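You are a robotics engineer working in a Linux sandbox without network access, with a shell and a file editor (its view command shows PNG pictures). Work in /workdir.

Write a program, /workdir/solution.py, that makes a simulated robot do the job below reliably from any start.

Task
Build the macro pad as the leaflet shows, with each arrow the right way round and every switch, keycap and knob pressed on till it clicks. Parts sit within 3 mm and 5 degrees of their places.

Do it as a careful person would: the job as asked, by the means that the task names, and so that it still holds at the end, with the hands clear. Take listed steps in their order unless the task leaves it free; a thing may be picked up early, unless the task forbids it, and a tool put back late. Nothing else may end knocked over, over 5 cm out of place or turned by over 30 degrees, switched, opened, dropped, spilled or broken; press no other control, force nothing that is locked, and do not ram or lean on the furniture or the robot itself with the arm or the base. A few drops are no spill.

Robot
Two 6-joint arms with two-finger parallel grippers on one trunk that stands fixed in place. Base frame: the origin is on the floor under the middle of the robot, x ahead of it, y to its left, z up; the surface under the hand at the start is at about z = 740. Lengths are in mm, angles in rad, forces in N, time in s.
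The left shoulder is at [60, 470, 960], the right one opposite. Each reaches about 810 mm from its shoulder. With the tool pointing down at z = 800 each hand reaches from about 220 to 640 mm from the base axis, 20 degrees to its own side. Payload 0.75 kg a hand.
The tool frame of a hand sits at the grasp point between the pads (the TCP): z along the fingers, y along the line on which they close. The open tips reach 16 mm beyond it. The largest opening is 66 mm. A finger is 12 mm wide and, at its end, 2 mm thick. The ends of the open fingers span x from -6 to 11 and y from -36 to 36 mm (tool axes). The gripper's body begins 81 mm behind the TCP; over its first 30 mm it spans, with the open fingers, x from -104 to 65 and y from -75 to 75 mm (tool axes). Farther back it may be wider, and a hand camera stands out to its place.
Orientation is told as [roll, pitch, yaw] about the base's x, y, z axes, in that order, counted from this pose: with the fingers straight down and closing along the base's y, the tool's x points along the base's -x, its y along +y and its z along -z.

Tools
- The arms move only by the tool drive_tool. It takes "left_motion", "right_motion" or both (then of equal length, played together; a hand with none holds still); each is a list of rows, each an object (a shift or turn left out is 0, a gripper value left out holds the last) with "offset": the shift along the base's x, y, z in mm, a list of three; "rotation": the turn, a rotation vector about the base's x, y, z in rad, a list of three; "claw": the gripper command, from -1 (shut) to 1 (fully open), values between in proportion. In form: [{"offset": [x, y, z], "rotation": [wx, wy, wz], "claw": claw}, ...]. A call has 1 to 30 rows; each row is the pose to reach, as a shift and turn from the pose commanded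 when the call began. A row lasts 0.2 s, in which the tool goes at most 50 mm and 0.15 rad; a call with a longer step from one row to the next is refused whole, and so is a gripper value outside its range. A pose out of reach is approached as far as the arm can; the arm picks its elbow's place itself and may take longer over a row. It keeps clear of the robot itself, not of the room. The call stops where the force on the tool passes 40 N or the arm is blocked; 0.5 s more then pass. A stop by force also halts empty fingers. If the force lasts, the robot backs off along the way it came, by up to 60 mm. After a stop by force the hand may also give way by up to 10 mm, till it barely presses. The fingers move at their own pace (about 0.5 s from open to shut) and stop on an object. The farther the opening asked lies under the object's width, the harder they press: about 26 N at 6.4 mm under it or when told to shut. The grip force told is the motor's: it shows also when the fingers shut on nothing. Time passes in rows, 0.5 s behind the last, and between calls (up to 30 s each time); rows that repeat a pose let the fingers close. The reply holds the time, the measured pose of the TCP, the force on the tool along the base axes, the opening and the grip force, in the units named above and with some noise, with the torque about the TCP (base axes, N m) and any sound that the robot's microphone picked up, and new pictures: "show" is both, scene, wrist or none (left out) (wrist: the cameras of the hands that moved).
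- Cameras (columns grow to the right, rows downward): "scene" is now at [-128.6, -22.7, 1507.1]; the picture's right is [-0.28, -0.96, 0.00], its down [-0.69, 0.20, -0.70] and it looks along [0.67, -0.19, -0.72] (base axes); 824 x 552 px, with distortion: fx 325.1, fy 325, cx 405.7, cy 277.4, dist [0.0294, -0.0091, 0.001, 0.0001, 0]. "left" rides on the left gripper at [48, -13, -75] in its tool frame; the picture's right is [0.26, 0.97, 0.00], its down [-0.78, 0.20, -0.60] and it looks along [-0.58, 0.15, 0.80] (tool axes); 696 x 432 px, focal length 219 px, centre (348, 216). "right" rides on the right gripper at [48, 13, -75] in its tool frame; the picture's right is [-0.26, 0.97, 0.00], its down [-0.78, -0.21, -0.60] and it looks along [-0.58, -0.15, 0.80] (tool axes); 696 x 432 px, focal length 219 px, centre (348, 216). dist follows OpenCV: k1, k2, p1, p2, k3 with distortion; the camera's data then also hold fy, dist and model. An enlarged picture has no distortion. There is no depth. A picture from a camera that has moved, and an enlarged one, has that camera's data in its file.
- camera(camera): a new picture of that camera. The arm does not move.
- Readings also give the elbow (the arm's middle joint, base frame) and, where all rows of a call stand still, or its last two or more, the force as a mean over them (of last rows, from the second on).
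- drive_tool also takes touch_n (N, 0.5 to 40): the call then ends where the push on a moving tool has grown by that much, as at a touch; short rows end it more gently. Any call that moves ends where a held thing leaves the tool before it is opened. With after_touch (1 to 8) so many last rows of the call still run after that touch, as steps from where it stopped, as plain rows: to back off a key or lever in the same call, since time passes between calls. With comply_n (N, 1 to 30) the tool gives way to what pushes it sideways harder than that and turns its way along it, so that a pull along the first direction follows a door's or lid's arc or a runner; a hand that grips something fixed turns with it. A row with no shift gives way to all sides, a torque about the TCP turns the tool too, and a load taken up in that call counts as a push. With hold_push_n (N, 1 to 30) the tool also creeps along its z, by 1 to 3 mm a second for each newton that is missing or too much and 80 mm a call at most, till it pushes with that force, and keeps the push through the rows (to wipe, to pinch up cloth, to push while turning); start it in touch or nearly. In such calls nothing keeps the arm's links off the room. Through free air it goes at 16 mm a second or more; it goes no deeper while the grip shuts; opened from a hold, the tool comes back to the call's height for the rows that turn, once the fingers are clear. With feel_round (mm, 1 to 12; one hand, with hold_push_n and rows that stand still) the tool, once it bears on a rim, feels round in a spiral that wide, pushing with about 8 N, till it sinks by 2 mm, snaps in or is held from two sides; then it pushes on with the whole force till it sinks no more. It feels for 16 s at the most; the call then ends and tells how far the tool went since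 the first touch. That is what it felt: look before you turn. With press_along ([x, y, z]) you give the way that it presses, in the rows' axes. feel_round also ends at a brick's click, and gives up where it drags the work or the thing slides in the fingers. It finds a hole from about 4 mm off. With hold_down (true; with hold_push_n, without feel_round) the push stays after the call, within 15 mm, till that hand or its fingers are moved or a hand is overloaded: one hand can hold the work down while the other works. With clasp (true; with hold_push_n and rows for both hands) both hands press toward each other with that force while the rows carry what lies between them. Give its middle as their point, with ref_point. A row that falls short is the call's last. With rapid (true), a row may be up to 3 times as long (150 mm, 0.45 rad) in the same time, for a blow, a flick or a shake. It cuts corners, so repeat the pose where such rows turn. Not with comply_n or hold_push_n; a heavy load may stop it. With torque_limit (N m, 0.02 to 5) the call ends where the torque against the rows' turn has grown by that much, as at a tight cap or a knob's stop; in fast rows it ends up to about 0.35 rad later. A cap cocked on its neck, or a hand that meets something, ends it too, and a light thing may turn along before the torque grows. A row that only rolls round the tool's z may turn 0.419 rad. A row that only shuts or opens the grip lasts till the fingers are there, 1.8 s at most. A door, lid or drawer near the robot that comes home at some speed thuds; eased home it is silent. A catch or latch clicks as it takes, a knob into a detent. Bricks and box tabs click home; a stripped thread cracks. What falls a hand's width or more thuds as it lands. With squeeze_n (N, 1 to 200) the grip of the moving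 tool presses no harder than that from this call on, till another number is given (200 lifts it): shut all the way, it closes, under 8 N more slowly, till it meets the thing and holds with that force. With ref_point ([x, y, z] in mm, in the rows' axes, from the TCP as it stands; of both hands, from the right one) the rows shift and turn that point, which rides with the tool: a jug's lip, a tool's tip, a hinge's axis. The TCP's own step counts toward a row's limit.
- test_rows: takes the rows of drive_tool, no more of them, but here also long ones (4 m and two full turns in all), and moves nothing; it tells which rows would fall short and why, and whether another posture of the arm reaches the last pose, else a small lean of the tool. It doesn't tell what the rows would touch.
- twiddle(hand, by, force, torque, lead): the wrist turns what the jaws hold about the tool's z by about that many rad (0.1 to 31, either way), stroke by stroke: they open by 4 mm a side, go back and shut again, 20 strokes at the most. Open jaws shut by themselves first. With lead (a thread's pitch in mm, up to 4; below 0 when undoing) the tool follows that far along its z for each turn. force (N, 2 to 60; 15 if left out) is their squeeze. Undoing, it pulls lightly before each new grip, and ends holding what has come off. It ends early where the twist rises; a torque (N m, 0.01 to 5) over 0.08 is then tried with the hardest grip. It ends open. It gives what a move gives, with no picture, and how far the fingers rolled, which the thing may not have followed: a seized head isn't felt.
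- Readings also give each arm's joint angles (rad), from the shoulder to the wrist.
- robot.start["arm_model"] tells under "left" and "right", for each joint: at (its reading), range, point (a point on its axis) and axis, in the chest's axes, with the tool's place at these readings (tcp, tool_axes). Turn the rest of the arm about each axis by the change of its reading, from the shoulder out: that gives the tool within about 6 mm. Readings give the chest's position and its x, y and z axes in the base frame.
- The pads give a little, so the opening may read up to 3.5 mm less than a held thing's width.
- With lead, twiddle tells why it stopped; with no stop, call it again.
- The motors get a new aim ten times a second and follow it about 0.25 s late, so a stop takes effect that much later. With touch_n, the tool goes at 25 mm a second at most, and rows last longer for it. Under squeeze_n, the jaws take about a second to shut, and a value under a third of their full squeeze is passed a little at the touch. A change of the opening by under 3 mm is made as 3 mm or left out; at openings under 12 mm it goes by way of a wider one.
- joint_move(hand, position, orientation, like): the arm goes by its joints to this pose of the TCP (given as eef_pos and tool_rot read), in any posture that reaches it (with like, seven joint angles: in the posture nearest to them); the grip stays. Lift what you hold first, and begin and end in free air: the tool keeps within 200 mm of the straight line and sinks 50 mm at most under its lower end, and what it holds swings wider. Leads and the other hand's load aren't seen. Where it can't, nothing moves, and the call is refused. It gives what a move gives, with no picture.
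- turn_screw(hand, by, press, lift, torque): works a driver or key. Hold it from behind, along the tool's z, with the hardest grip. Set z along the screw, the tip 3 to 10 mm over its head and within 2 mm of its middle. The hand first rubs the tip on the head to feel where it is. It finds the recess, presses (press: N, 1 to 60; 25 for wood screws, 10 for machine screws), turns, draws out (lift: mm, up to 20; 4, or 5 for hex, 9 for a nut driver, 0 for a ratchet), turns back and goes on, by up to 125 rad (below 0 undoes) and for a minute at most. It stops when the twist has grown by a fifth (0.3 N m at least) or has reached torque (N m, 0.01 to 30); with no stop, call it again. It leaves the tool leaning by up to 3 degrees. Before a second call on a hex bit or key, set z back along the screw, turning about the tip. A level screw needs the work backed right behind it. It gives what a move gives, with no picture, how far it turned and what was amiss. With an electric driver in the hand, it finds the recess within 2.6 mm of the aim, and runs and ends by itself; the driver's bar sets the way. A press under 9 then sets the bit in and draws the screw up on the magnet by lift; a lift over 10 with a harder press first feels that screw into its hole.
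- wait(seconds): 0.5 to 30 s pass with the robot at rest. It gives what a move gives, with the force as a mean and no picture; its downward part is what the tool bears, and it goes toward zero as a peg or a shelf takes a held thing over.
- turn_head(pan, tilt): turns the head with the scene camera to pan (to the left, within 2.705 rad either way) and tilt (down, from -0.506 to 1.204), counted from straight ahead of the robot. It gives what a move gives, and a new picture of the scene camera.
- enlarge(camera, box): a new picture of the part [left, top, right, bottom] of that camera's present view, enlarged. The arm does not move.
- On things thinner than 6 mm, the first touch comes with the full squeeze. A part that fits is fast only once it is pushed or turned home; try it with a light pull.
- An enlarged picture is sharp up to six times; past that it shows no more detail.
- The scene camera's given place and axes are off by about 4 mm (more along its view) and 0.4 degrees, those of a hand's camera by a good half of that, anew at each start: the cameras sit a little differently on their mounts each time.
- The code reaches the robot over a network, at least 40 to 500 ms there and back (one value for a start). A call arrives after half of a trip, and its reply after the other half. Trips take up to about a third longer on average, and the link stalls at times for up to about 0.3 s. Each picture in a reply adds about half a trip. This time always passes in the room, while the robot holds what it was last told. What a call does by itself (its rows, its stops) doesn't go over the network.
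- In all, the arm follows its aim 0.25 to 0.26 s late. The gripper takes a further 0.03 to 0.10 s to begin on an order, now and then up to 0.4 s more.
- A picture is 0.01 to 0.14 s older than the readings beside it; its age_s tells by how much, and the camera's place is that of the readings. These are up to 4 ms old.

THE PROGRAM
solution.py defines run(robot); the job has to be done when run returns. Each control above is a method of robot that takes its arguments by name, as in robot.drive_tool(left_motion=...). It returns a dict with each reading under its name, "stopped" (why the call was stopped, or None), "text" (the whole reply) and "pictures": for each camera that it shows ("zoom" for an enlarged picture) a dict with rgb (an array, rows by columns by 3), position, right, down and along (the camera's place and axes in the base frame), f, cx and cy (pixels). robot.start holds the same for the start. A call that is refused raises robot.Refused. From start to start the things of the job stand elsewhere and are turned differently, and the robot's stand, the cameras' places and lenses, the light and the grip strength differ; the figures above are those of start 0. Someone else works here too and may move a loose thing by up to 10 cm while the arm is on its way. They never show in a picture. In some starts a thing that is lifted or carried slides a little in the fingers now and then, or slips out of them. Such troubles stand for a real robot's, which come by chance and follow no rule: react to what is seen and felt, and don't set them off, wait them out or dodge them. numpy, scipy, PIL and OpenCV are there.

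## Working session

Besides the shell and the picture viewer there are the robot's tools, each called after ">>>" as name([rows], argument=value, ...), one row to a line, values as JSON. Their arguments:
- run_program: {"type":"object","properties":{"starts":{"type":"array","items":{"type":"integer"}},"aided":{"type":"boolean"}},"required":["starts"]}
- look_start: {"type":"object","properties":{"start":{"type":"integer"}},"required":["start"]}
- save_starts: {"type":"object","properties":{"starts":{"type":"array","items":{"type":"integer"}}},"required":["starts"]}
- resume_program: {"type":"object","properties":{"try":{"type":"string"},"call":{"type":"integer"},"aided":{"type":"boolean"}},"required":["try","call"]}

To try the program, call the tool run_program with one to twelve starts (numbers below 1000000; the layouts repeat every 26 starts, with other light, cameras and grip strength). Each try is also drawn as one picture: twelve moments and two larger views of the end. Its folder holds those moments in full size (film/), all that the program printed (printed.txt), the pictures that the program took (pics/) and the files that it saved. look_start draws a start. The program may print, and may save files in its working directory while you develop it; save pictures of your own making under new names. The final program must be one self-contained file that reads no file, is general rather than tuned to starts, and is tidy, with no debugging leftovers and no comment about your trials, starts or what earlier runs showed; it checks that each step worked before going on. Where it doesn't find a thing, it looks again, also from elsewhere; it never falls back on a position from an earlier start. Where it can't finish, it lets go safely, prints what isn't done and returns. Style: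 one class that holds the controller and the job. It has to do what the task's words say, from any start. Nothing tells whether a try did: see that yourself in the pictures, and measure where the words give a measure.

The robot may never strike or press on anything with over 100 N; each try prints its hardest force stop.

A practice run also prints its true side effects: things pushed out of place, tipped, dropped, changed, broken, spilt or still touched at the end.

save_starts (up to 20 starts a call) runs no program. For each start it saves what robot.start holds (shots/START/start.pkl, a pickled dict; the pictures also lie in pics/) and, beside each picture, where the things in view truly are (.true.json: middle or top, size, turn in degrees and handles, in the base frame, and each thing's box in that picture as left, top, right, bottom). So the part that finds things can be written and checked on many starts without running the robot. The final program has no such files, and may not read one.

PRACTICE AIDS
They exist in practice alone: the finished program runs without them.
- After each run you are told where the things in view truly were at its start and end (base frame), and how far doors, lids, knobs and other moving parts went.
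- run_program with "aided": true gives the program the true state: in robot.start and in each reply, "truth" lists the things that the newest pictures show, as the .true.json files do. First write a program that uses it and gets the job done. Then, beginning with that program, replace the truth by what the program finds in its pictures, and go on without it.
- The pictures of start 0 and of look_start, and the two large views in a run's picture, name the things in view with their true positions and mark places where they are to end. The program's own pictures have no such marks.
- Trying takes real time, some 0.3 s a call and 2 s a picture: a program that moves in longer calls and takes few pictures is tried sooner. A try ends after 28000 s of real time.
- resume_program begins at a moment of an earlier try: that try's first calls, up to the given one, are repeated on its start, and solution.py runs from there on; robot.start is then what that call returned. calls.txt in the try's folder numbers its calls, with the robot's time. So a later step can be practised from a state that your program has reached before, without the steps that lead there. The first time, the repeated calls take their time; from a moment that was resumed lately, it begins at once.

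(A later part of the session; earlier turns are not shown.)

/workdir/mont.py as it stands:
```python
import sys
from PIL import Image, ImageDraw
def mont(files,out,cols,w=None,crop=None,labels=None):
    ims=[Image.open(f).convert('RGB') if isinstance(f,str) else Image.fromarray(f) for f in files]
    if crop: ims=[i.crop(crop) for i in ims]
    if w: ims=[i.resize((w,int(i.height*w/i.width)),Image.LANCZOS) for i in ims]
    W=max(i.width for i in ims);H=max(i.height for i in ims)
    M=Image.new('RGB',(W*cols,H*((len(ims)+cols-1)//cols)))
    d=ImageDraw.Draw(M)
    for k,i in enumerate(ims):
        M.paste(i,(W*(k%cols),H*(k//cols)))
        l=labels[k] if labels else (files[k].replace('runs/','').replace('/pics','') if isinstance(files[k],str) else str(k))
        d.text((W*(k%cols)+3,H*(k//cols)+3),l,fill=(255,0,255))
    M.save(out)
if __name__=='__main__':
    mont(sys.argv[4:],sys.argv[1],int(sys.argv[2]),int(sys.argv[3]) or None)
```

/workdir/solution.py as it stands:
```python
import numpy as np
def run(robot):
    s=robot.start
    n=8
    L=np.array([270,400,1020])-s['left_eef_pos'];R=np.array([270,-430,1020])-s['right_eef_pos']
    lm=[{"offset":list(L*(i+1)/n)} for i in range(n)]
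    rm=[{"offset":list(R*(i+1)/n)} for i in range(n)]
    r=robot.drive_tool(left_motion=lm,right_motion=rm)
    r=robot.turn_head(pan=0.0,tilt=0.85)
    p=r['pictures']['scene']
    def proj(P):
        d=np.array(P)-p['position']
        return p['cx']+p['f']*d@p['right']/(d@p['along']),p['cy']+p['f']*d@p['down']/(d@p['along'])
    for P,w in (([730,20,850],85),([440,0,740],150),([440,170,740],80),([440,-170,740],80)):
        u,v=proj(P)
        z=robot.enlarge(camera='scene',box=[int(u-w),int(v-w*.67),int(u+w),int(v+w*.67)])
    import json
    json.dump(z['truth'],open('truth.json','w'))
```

View /workdir/tmp/a.png

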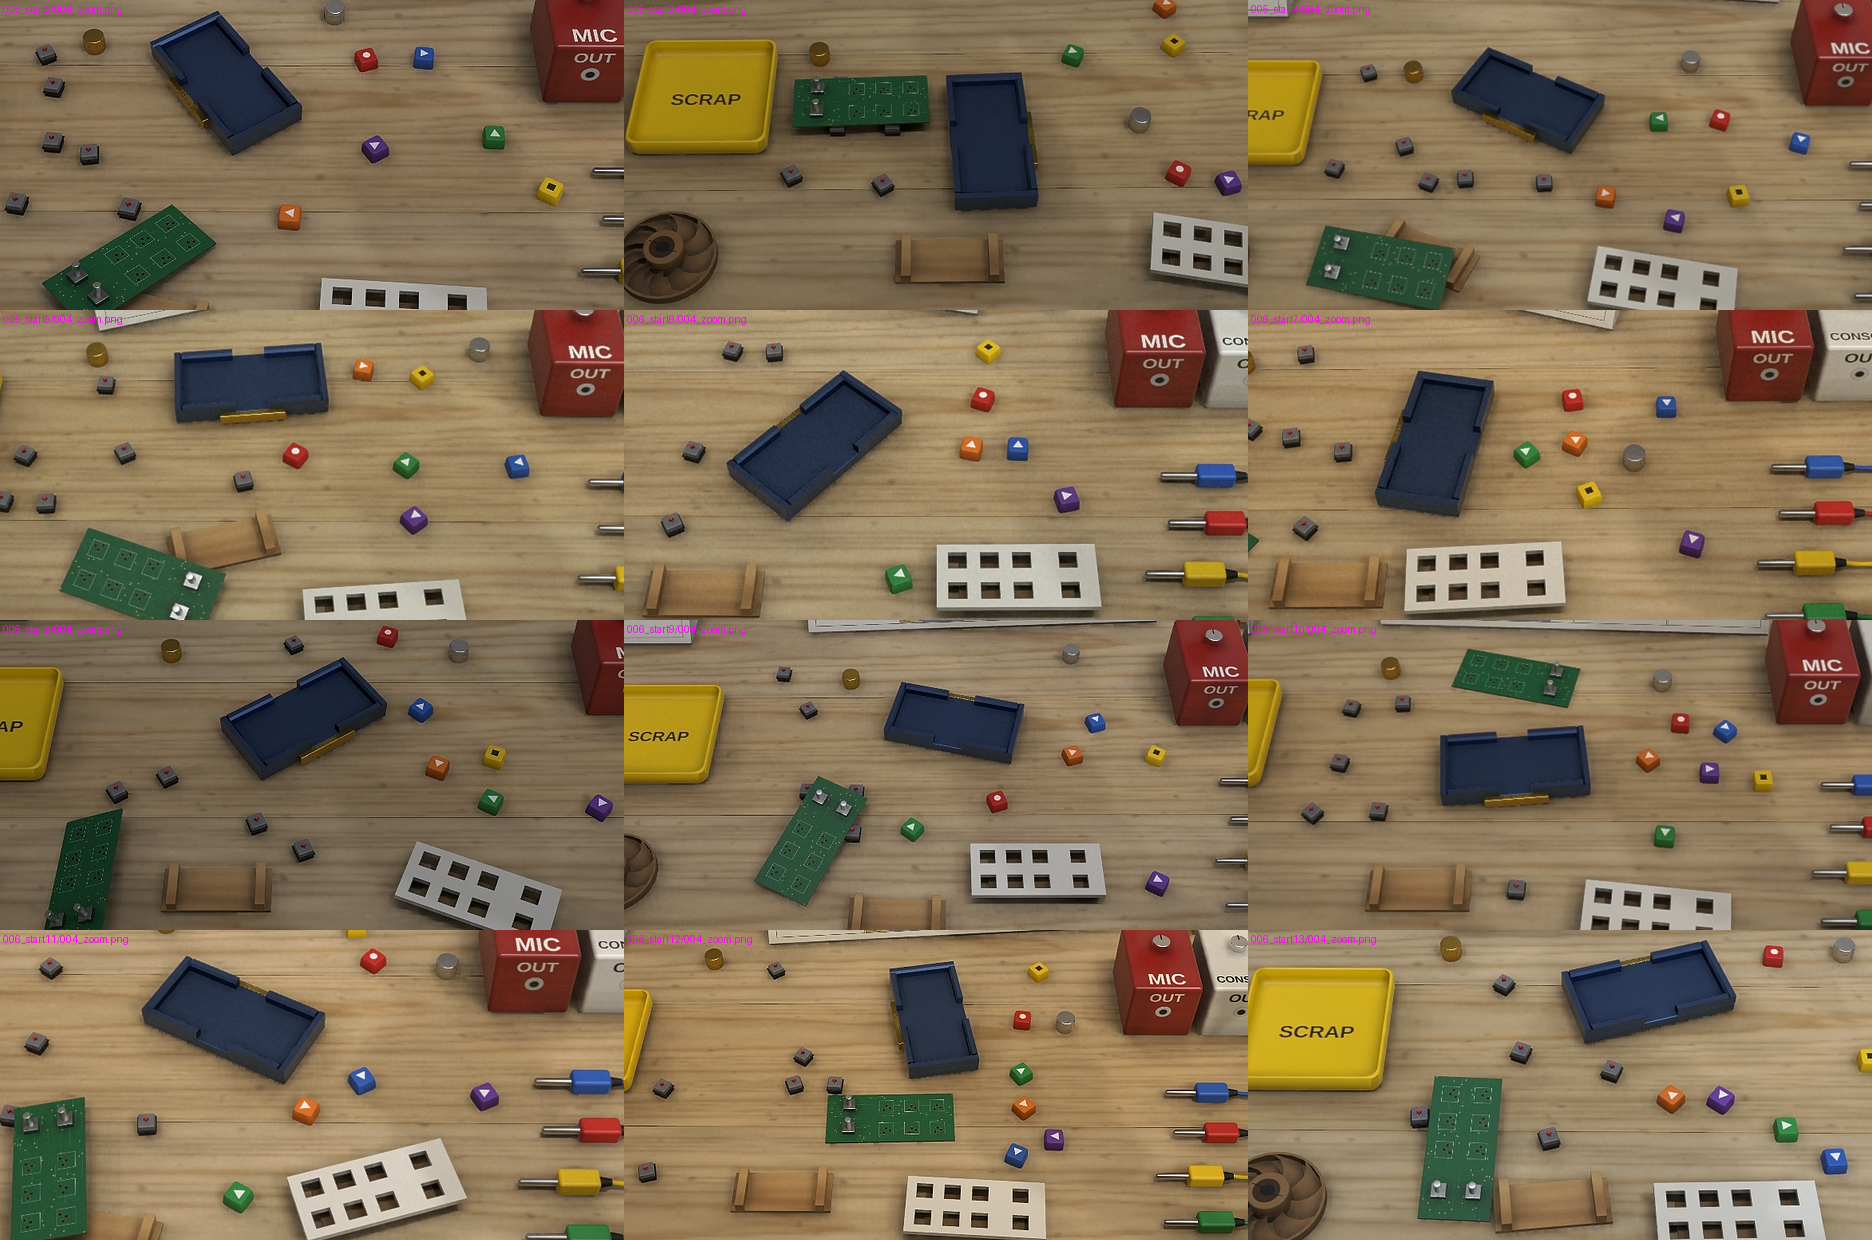

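View /workdir/tmp/b.png

```text
The path /workdir/tmp/b.png does not exist. Please provide a valid path.
```

View /workdir/tmp/c.png

```text
The path /workdir/tmp/c.png does not exist. Please provide a valid path.
```

```bash
cd /workdir; python3 - <<'E'
import glob
from mont import mont
f=lambda s,n:sorted(glob.glob(f'runs/00[567]_start{s}/pics/00{n}_zoom.png'))[0]
mont([f(s,4) for s in range(14,26) if s!=17],'tmp/b.png',3,crop=(20,110,724,480),w=520)
mont([f(s,3) for s in range(2,26) if s!=17],'tmp/c.png',6,w=260,crop=(424,200,824,500))
E
```

```text
(no output)
```

View /workdir/tmp/b.png

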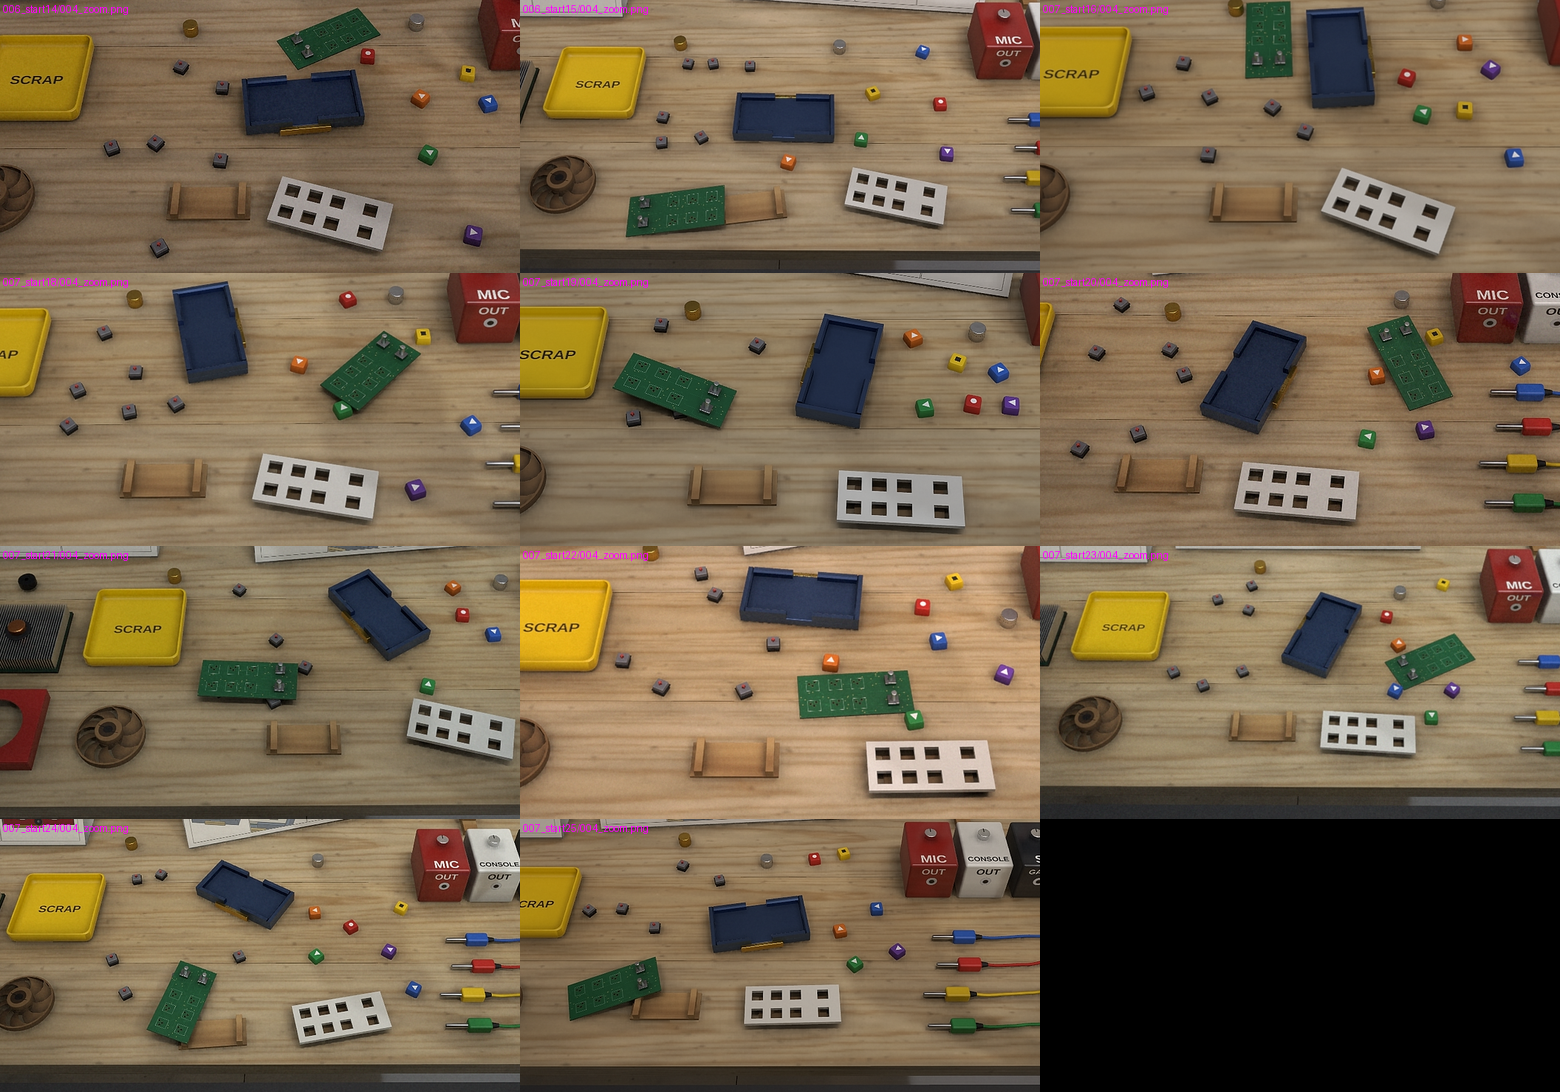

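View /workdir/tmp/c.png

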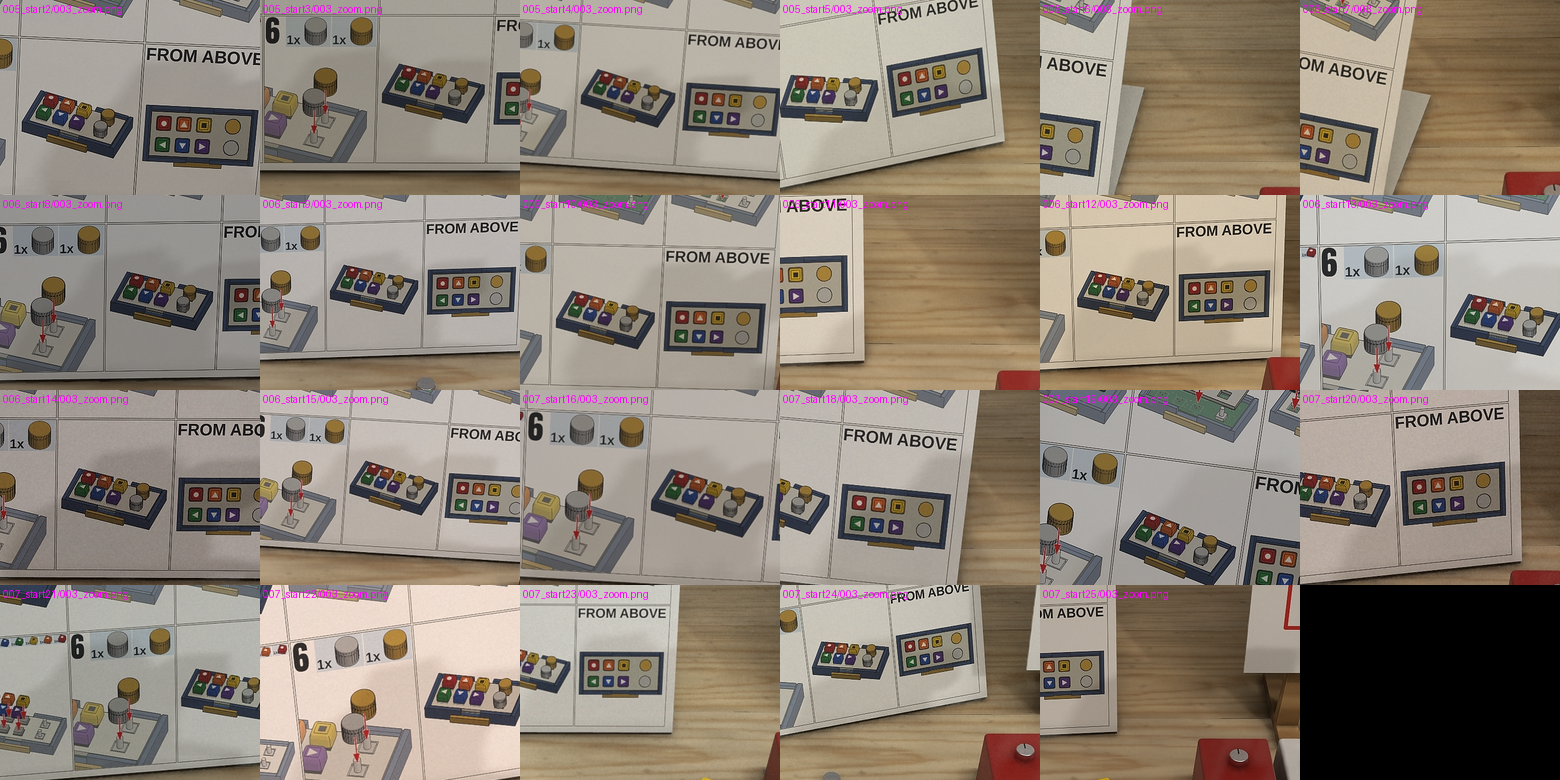

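```bash
cd /workdir; ls -ld --time-style=full-iso runs/006_start*/printed.txt runs/006_start*/film.png | awk '{print $7,$9}' | sort | head -8; pip list 2>/dev/null | head -30
cat > base.py <<'E'
import numpy as np, pickle, cv2
from scipy.spatial.transform import Rotation as Rot
R0=np.diag([-1.,1,-1])
def rv(v): return Rot.from_rotvec(v).as_matrix()
def vr(R): return Rot.from_matrix(R).as_rotvec()
def Rz(a): return rv([0,0,a])
def Ry(a): return rv([0,a,0])
def Rx(a): return rv([a,0,0])
class X:
    def __init__(s,robot):
        s.r=robot; s.last=robot.start; s.log=[]; s.rec('start',{},robot.start)
    def rec(s,name,kw,r):
        d={k:v for k,v in r.items() if k!='pictures'}
        d['pictures']={c:{a:b for a,b in p.items() if a!='rgb'} for c,p in r.get('pictures',{}).items()}
        s.log.append((name,kw,d))
    def call(s,name,**kw):
        r=getattr(s.r,name)(**kw); s.rec(name,kw,r)
        if 'left_eef_pos' in r or 'right_eef_pos' in r: s.last={**s.last,**r}
        return r
    def save(s): pickle.dump(s.log,open('log.pkl','wb'))
    def pose(s,h):
        return np.array(s.last[h+'_eef_pos']),Rot.from_euler('xyz',s.last[h+'_tool_rot']).as_matrix()@R0
    def rel(s,h,d=(0,0,0),w=(0,0,0),claw=None,step=40,hold=0,**kw):
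        d=np.array(d,float);w=np.array(w,float)
        n=int(max(1,np.ceil(np.linalg.norm(d)/step),np.ceil(np.linalg.norm(w)/.13)))
        rows=[{'offset':list(d*(i+1)/n),'rotation':list(w*(i+1)/n)} for i in range(n)]
        rows+=[dict(rows[-1]) for _ in range(hold)]
        if claw is not None:
            for r in rows: r['claw']=claw
        return s.call('drive_tool',**{h+'_motion':rows},**kw)
    def go(s,h,p,R,it=1,**kw):
        for i in range(it):
            p0,Rr=s.pose(h)
            r=s.rel(h,np.array(p)-p0,vr(R@Rr.T),**kw)
        return r
    def zoom(s,h,P,w,asp=.62):
        p,R=s.pose(h); sg=-1 if h=='left' else 1
        C=p+R@[48,13*sg,-75]
        a=R@[-.58,-.15*sg,.8];ri=R@[-.26*sg,.97,0];dn=np.cross(a,ri)
        d=np.array(P)-C
        u=348+219*d@ri/(d@a);v=216+219*d@dn/(d@a)
        u=np.clip(u,w,696-w);v=np.clip(v,w*asp,432-w*asp)
        return s.call('enlarge',camera=h,box=[int(u-w),int(v-w*asp),int(u+w),int(v+w*asp)])
    def show(s,h,tag=''):
        l=s.last
        print(tag,len(s.log)-1,l['time_s'],l[h+'_eef_pos'],l[h+'_tool_rot'],'F',l[h+'_contact_force'],'o',l[h+'_opening'],l[h+'_finger_force'],l['stopped'],l.get('sound',''))
E
cat > e1.py <<'E'
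def run(robot):
    x=X(robot)
    x.go('right',[300,-400,1000],R0)
    h='left'
    def view(P,yaw,hh,w,tilt=0,back=0):
        R=Rz(yaw)@Ry(tilt)@R0
        p=np.array(P)+R@[back,0,-hh]
        x.go(h,p,R,it=2)
        x.show(h)
        x.call('camera',camera=h)
        x.zoom(h,P,w)
    x.go(h,[400,150,900],R0)
    view([470,109,750],-1.75,75,150,back=10)
    view([470,109,750],-.2,75,150,back=10)
    view([470,109,750],1.4,75,150,back=10)
    view([328,60,759],0,70,150,back=10)
    view([328,60,759],-1.5,70,150,back=10)
    view([338,306,745],-.57,70,150,back=10)
    view([338,306,745],1.0,70,150,back=10)
    view([438,283,748],1.2,45,58)
    view([438,283,748],.4,45,58)
    view([438,283,748],-.35,45,58)
    view([567,296,748],-.35,45,58)
    x.save()
E
cat base.py e1.py > solution.py
```

```text
00:00:00.000000000 runs/006_start10/film.png
00:00:00.000000000 runs/006_start11/film.png
00:00:00.000000000 runs/006_start12/film.png
00:00:00.000000000 runs/006_start13/film.png
00:00:00.000000000 runs/006_start14/film.png
00:00:00.000000000 runs/006_start15/film.png
00:00:00.000000000 runs/006_start6/film.png
00:00:00.000000000 runs/006_start7/film.png
```

>>> run_program(starts=[7])

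```text
start 7: the program ran to its end; ended at 50 s after 46 calls; force stops 0; side effects: none; picture: runs/008_start7/film.png
truly, at the start (base frame, mm): macro pad case middle [470.0, 109.0, 750.0], turned 170.0 degrees; keypad circuit board middle [338.0, 306.0, 749.0], turned 147.0 degrees; switch plate middle [328.0, 60.0, 756.0], turned -87.0 degrees; key switch middle [462.0, 190.0, 748.0], turned -84.0 degrees; red keycap middle [521.0, -12.0, 746.0], turned -81.0 degrees; key switch middle [382.0, 211.0, 748.0], turned -127.0 degrees; orange keycap middle [471.0, -13.0, 746.0], turned -30.0 degrees; key switch middle [438.0, 283.0, 748.0], turned -110.0 degrees; yellow keycap middle [415.0, -25.0, 746.0], turned -67.0 degrees; key switch middle [579.0, 239.0, 748.0], turned -78.0 degrees; green keycap middle [459.0, 29.0, 746.0], turned 129.0 degrees; key switch middle [488.0, 275.0, 748.0], turned -121.0 degrees; blue keycap middle [512.0, -97.0, 746.0], turned -91.0 degrees; key switch middle [478.0, 237.0, 748.0], turned -80.0 degrees; purple keycap middle [366.0, -108.0, 746.0], turned 160.0 degrees; gold knob middle [567.0, 296.0, 748.0], turned -112.0 degrees
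truly, at the end (base frame, mm): macro pad case middle [470.0, 109.0, 750.0], turned 170.0 degrees; keypad circuit board middle [338.0, 306.0, 749.0], turned 147.0 degrees; switch plate middle [328.0, 60.0, 756.0], turned -87.0 degrees; key switch middle [462.0, 190.0, 748.0], turned -84.0 degrees; red keycap middle [521.0, -12.0, 746.0], turned -81.0 degrees; key switch middle [382.0, 211.0, 748.0], turned -127.0 degrees; orange keycap middle [471.0, -13.0, 746.0], turned -30.0 degrees; key switch middle [438.0, 283.0, 748.0], turned -110.0 degrees; yellow keycap middle [415.0, -25.0, 746.0], turned -67.0 degrees; key switch middle [579.0, 239.0, 748.0], turned -78.0 degrees; green keycap middle [459.0, 29.0, 746.0], turned 129.0 degrees; key switch middle [488.0, 275.0, 748.0], turned -121.0 degrees; blue keycap middle [512.0, -97.0, 746.0], turned -91.0 degrees; key switch middle [478.0, 237.0, 748.0], turned -80.0 degrees; purple keycap middle [366.0, -108.0, 746.0], turned 160.0 degrees; gold knob middle [567.0, 296.0, 748.0], turned -112.0 degrees
 4 8.6 [473.5, 120.7, 817.4] [-0.014, 0.007, -1.749] F [2.1, -2.0, -0.9] o 65.9 0.0 None 
 8 13.2 [459.4, 108.7, 823.9] [0.007, 0.0, -0.196] F [2.6, -3.1, -0.4] o 65.9 0.2 None 
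 12 18.2 [469.3, 97.5, 826.2] [-0.005, -0.007, 1.407] F [1.6, -0.7, 0.7] o 65.9 0.0 None 
 16 22.5 [318.9, 60.2, 829.0] [-0.002, 0.005, -0.007] F [2.1, -5.0, -1.5] o 65.9 0.0 None 
 20 27.2 [329.1, 69.3, 827.5] [-0.007, -0.003, -1.501] F [2.0, -3.6, -2.0] o 65.9 0.1 None 
 24 31.1 [331.5, 310.8, 820.0] [0.003, -0.019, -0.576] F [0.5, -0.5, 0.6] o 65.9 0.0 None 
 28 36.0 [331.0, 297.9, 814.0] [0.002, -0.001, 1.0] F [-0.2, -0.1, 0.4] o 65.9 0.1 None 
 32 38.9 [438.9, 282.0, 793.4] [0.0, 0.0, 1.197] F [-2.2, 1.8, 0.3] o 65.9 0.1 None 
 36 42.5 [440.1, 283.5, 791.1] [-0.004, 0.005, 0.405] F [2.3, -0.1, 0.2] o 65.9 0.2 None 
 40 46.0 [435.9, 283.6, 791.1] [-0.003, 0.007, -0.358] F [1.5, -0.8, -1.6] o 65.9 0.0 None 
 44 49.1 [568.8, 294.7, 795.0] [-0.002, -0.009, -0.356] F [-1.2, 1.1, 1.5] o 65.9 0.1 None
```

```bash
cd /workdir; d=$(ls -d runs/*_start7 | tail -1); cat $d/printed.txt; ls $d/pics/*png
```

```text
 4 8.6 [473.5, 120.7, 817.4] [-0.014, 0.007, -1.749] F [2.1, -2.0, -0.9] o 65.9 0.0 None 
 8 13.2 [459.4, 108.7, 823.9] [0.007, 0.0, -0.196] F [2.6, -3.1, -0.4] o 65.9 0.2 None 
 12 18.2 [469.3, 97.5, 826.2] [-0.005, -0.007, 1.407] F [1.6, -0.7, 0.7] o 65.9 0.0 None 
 16 22.5 [318.9, 60.2, 829.0] [-0.002, 0.005, -0.007] F [2.1, -5.0, -1.5] o 65.9 0.0 None 
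 20 27.2 [329.1, 69.3, 827.5] [-0.007, -0.003, -1.501] F [2.0, -3.6, -2.0] o 65.9 0.1 None 
 24 31.1 [331.5, 310.8, 820.0] [0.003, -0.019, -0.576] F [0.5, -0.5, 0.6] o 65.9 0.0 None 
 28 36.0 [331.0, 297.9, 814.0] [0.002, -0.001, 1.0] F [-0.2, -0.1, 0.4] o 65.9 0.1 None 
 32 38.9 [438.9, 282.0, 793.4] [0.0, 0.0, 1.197] F [-2.2, 1.8, 0.3] o 65.9 0.1 None 
 36 42.5 [440.1, 283.5, 791.1] [-0.004, 0.005, 0.405] F [2.3, -0.1, 0.2] o 65.9 0.2 None 
 40 46.0 [435.9, 283.6, 791.1] [-0.003, 0.007, -0.358] F [1.5, -0.8, -1.6] o 65.9 0.0 None 
 44 49.1 [568.8, 294.7, 795.0] [-0.002, -0.009, -0.356] F [-1.2, 1.1, 1.5] o 65.9 0.1 None 
runs/008_start7/pics/000_left.png
runs/008_start7/pics/000_right.png
runs/008_start7/pics/000_scene.png
runs/008_start7/pics/006_left.png
runs/008_start7/pics/007_zoom.png
runs/008_start7/pics/011_left.png
runs/008_start7/pics/012_zoom.png
runs/008_start7/pics/015_left.png
runs/008_start7/pics/017_zoom.png
runs/008_start7/pics/020_left.png
runs/008_start7/pics/021_zoom.png
runs/008_start7/pics/025_left.png
runs/008_start7/pics/026_zoom.png
runs/008_start7/pics/029_left.png
runs/008_start7/pics/030_zoom.png
runs/008_start7/pics/034_left.png
runs/008_start7/pics/035_zoom.png
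runs/008_start7/pics/039_left.png
runs/008_start7/pics/040_zoom.png
runs/008_start7/pics/044_left.png
runs/008_start7/pics/045_zoom.png
runs/008_start7/pics/048_left.png
runs/008_start7/pics/049_zoom.png
runs/008_start7/pics/053_left.png
runs/008_start7/pics/054_zoom.png
```

```bash
cd /workdir; d=runs/008_start7/pics; python3 mont.py tmp/a.png 2 0 $d/006_left.png $d/007_zoom.png $d/012_zoom.png $d/021_zoom.png $d/030_zoom.png $d/035_zoom.png; python3 mont.py tmp/b.png 2 0 $d/040_zoom.png $d/045_zoom.png $d/049_zoom.png $d/054_zoom.png; cat $d/040_zoom.json
```

```text
{"position": [434.4, 232.7, 869.5], "right": [-0.9935, 0.1146, 0.0], "down": [0.0919, 0.7969, 0.5971], "along": [0.0684, 0.5931, -0.8022], "f": 1314.6, "cx": 342.0, "cy": 546.0, "age_s": 0.027}
```

View /workdir/tmp/a.png

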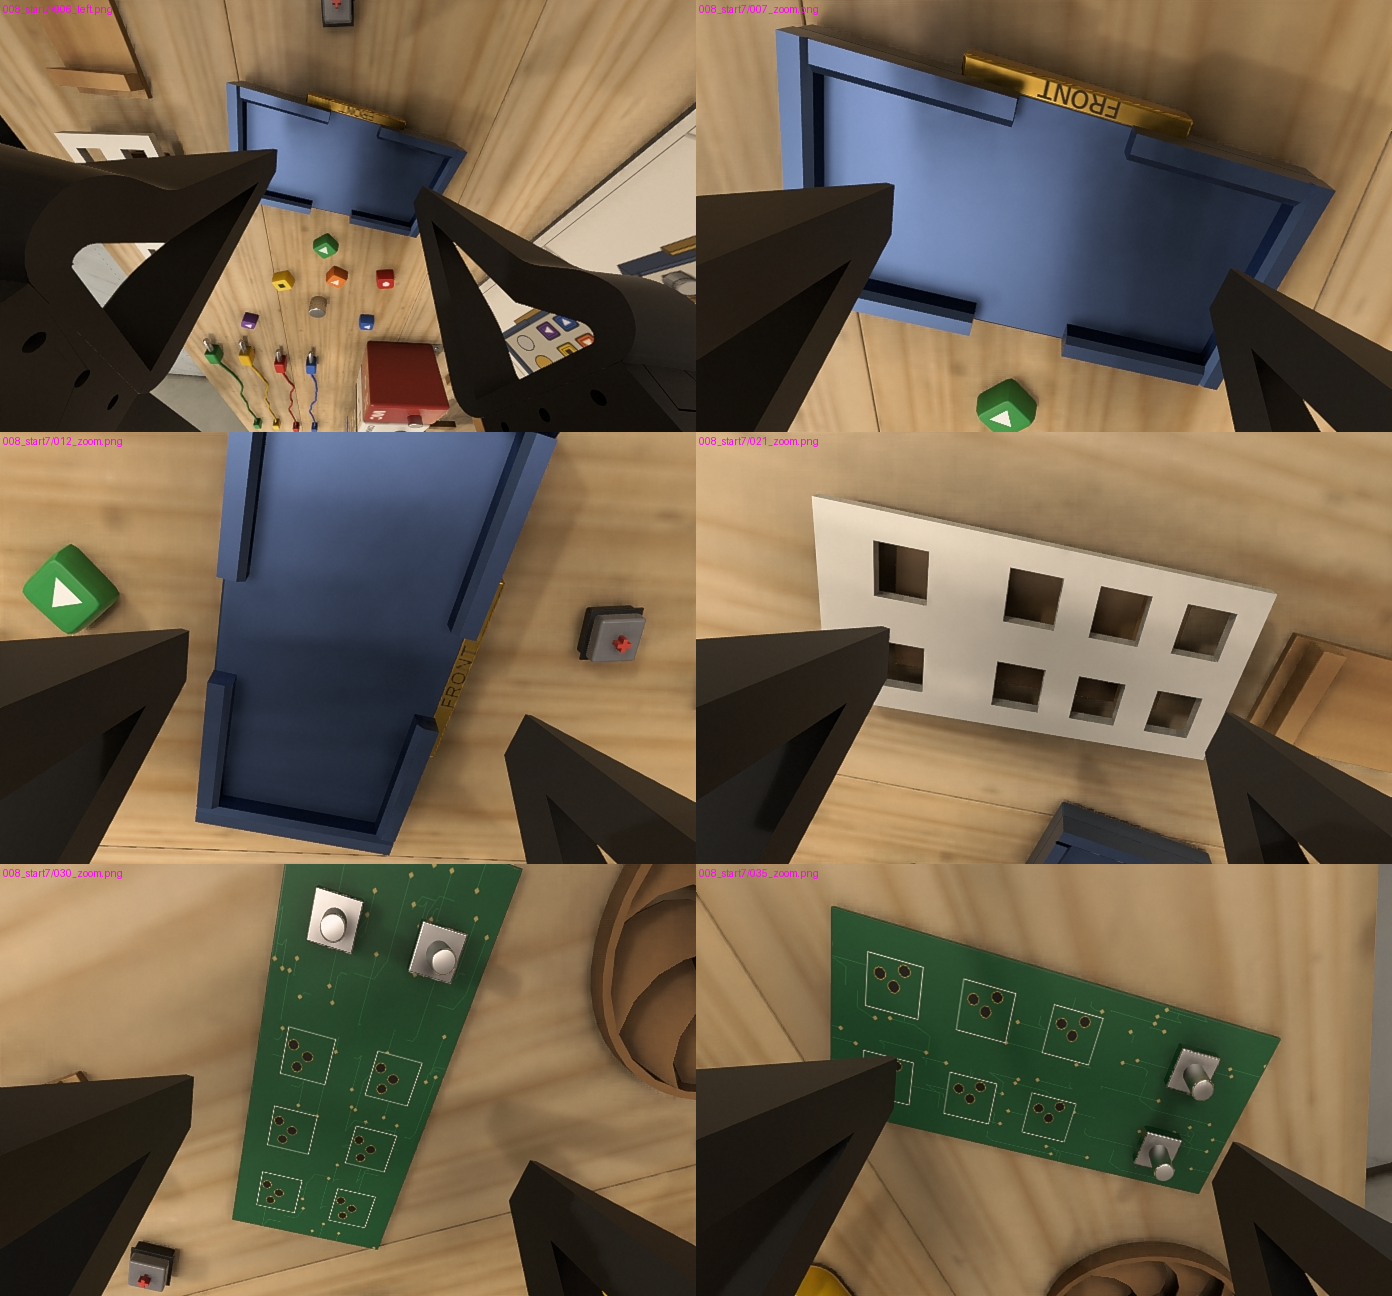

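View /workdir/tmp/b.png

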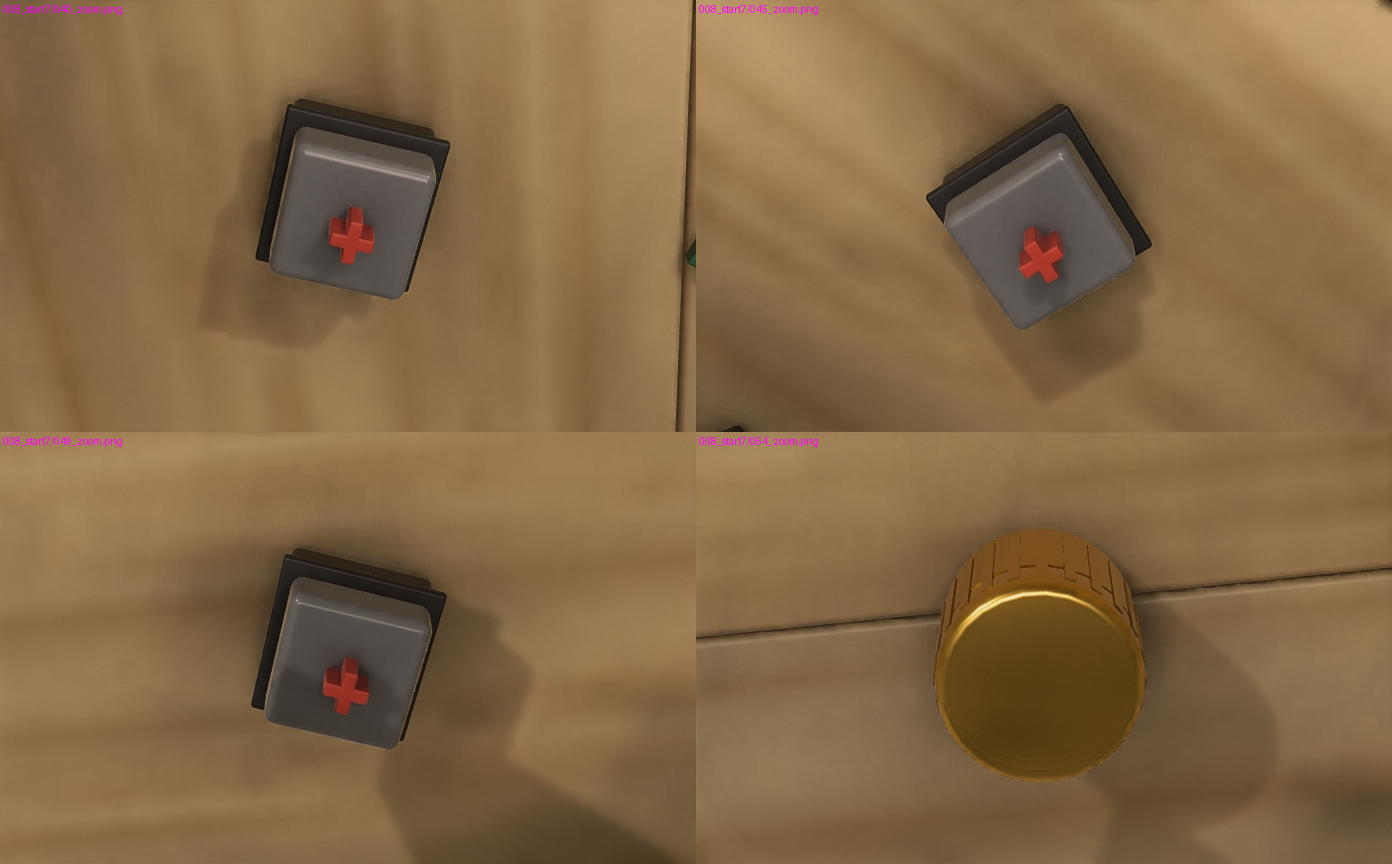

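```bash
cd /workdir; cat > e2.py <<'E'
def run(robot):
    x=X(robot)
    x.go('right',[300,-400,1000],R0)
    h='left'
    def view(P,yaw,hh,w,tilt=0,back=0,up=0,zs=()):
        R=Rz(yaw)@Ry(tilt)@R0
        p=np.array(P)+R@[back,0,-hh]+[0,0,up]
        x.go(h,p,R,it=2)
        x.show(h)
        x.zoom(h,P,w)
        for Q,ww in zs: x.zoom(h,Q,ww)
    x.go(h,[400,150,900],R0)
    view([470,109,750],-1.75,90,125,tilt=-.6,up=10,zs=[([520,100,750],58),([470,109,750],58)])
    view([470,109,750],-.2,110,125,tilt=-.6,up=10,zs=[([470,109,750],58)])
    view([328,60,759],-1.5,90,100,tilt=-.6,up=0)
    view([338,306,745],-.57,110,100,tilt=-.6,zs=[([300,330,750],58)])
    view([438,283,748],-.35,55,58,tilt=-.75,up=10)
    view([567,296,748],-.35,55,58,tilt=-.75,up=10)
    x.go(h,[350,300,950],R0)
    h='right'
    x.go(h,[366,-108,900],R0)
    view([366,-108,746],1.22,45,58)
    view([366,-108,746],.4,45,58)
    view([366,-108,746],1.22,55,58,tilt=-.75,up=10)
    view([512,-97,746],0,55,58,tilt=-.3,up=10,zs=[([521,-12,746],58)])
    view([455,-70,748],.7,55,58,tilt=-.3,up=10,zs=[([415,-25,746],58)])
    x.save()
E
cat base.py e2.py > solution.py
```

```text
(no output)
```

>>> run_program(starts=[7], aided=true)

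```text
start 7: the program ran to its end; ended at 48 s after 43 calls; force stops 0; side effects: none; picture: runs/009_start7/film.png
truly, at the start (base frame, mm): macro pad case middle [470.0, 109.0, 750.0], turned 170.0 degrees; keypad circuit board middle [338.0, 306.0, 749.0], turned 147.0 degrees; switch plate middle [328.0, 60.0, 756.0], turned -87.0 degrees; key switch middle [462.0, 190.0, 748.0], turned -84.0 degrees; red keycap middle [521.0, -12.0, 746.0], turned -81.0 degrees; key switch middle [382.0, 211.0, 748.0], turned -127.0 degrees; orange keycap middle [471.0, -13.0, 746.0], turned -30.0 degrees; key switch middle [438.0, 283.0, 748.0], turned -110.0 degrees; yellow keycap middle [415.0, -25.0, 746.0], turned -67.0 degrees; key switch middle [579.0, 239.0, 748.0], turned -78.0 degrees; green keycap middle [459.0, 29.0, 746.0], turned 129.0 degrees; key switch middle [488.0, 275.0, 748.0], turned -121.0 degrees; blue keycap middle [512.0, -97.0, 746.0], turned -91.0 degrees; key switch middle [478.0, 237.0, 748.0], turned -80.0 degrees; purple keycap middle [366.0, -108.0, 746.0], turned 160.0 degrees; gold knob middle [567.0, 296.0, 748.0], turned -112.0 degrees
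truly, at the end (base frame, mm): macro pad case middle [470.0, 109.0, 750.0], turned 170.0 degrees; keypad circuit board middle [338.0, 306.0, 749.0], turned 147.0 degrees; switch plate middle [328.0, 60.0, 756.0], turned -87.0 degrees; key switch middle [462.0, 190.0, 748.0], turned -84.0 degrees; red keycap middle [521.0, -12.0, 746.0], turned -81.0 degrees; key switch middle [382.0, 211.0, 748.0], turned -127.0 degrees; orange keycap middle [471.0, -13.0, 746.0], turned -30.0 degrees; key switch middle [438.0, 283.0, 748.0], turned -110.0 degrees; yellow keycap middle [415.0, -25.0, 746.0], turned -67.0 degrees; key switch middle [579.0, 239.0, 748.0], turned -78.0 degrees; green keycap middle [459.0, 29.0, 746.0], turned 129.0 degrees; key switch middle [488.0, 275.0, 748.0], turned -121.0 degrees; blue keycap middle [512.0, -97.0, 746.0], turned -91.0 degrees; key switch middle [478.0, 237.0, 748.0], turned -80.0 degrees; purple keycap middle [366.0, -108.0, 746.0], turned 160.0 degrees; gold knob middle [567.0, 296.0, 748.0], turned -112.0 degrees
 4 8.9 [480.8, 159.1, 828.7] [-0.017, -0.604, -1.738] F [3.1, -1.3, -0.7] o 65.9 0.1 None 
 9 13.9 [409.2, 117.9, 854.2] [0.002, -0.602, -0.199] F [-1.3, 0.0, 1.8] o 65.9 0.2 None 
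 13 18.4 [326.1, 111.7, 833.5] [-0.009, -0.599, -1.492] F [0.0, 1.3, 0.7] o 65.9 0.0 None 
 16 22.0 [285.9, 338.4, 837.9] [0.002, -0.607, -0.565] F [-0.1, -0.8, 1.5] o 65.9 0.0 None 
 20 24.6 [323.2, 326.6, 823.8] [-0.023, -0.642, -0.483] F [-2.0, 0.8, 1.4] o 65.9 0.1 None 
 23 27.7 [531.0, 308.2, 791.4] [-0.002, -0.742, -0.347] F [-1.2, -0.4, -0.1] o 65.9 0.0 None 
 28 34.8 [367.8, -108.5, 790.7] [-0.004, 0.0, 1.216] F [0.5, 0.8, 1.0] o 65.9 0.1 None 
 31 38.1 [365.5, -109.7, 788.6] [-0.007, 0.004, 0.402] F [0.0, -0.2, 0.2] o 65.9 0.1 None 
 34 41.8 [352.9, -141.8, 798.1] [0.004, -0.756, 1.219] F [0.8, 0.5, -0.1] o 65.9 0.1 None 
 37 44.8 [399.2, -131.4, 799.6] [0.08, -0.599, 0.754] F [-1.2, -2.5, 0.7] o 65.9 0.0 None 
 41 47.8 [442.0, -81.7, 809.4] [-0.004, -0.299, 0.707] F [-1.0, -2.1, 0.8] o 65.9 0.1 None
```

```bash
cd /workdir; d=$(ls -d runs/*_start7 | tail -1); ls $d/pics/*zoom.png | tr '\n' ' '; f=($d/pics/*zoom.png); python3 mont.py tmp/a.png 2 0 ${f[@]:0:8}; python3 mont.py tmp/b.png 3 520 ${f[@]:8:9}
```

```text
runs/009_start7/pics/006_zoom.png runs/009_start7/pics/007_zoom.png runs/009_start7/pics/008_zoom.png runs/009_start7/pics/012_zoom.png runs/009_start7/pics/013_zoom.png runs/009_start7/pics/016_zoom.png runs/009_start7/pics/020_zoom.png runs/009_start7/pics/021_zoom.png runs/009_start7/pics/024_zoom.png runs/009_start7/pics/028_zoom.png runs/009_start7/pics/034_zoom.png runs/009_start7/pics/037_zoom.png runs/009_start7/pics/041_zoom.png runs/009_start7/pics/044_zoom.png runs/009_start7/pics/045_zoom.png runs/009_start7/pics/049_zoom.png runs/009_start7/pics/050_zoom.png 
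```

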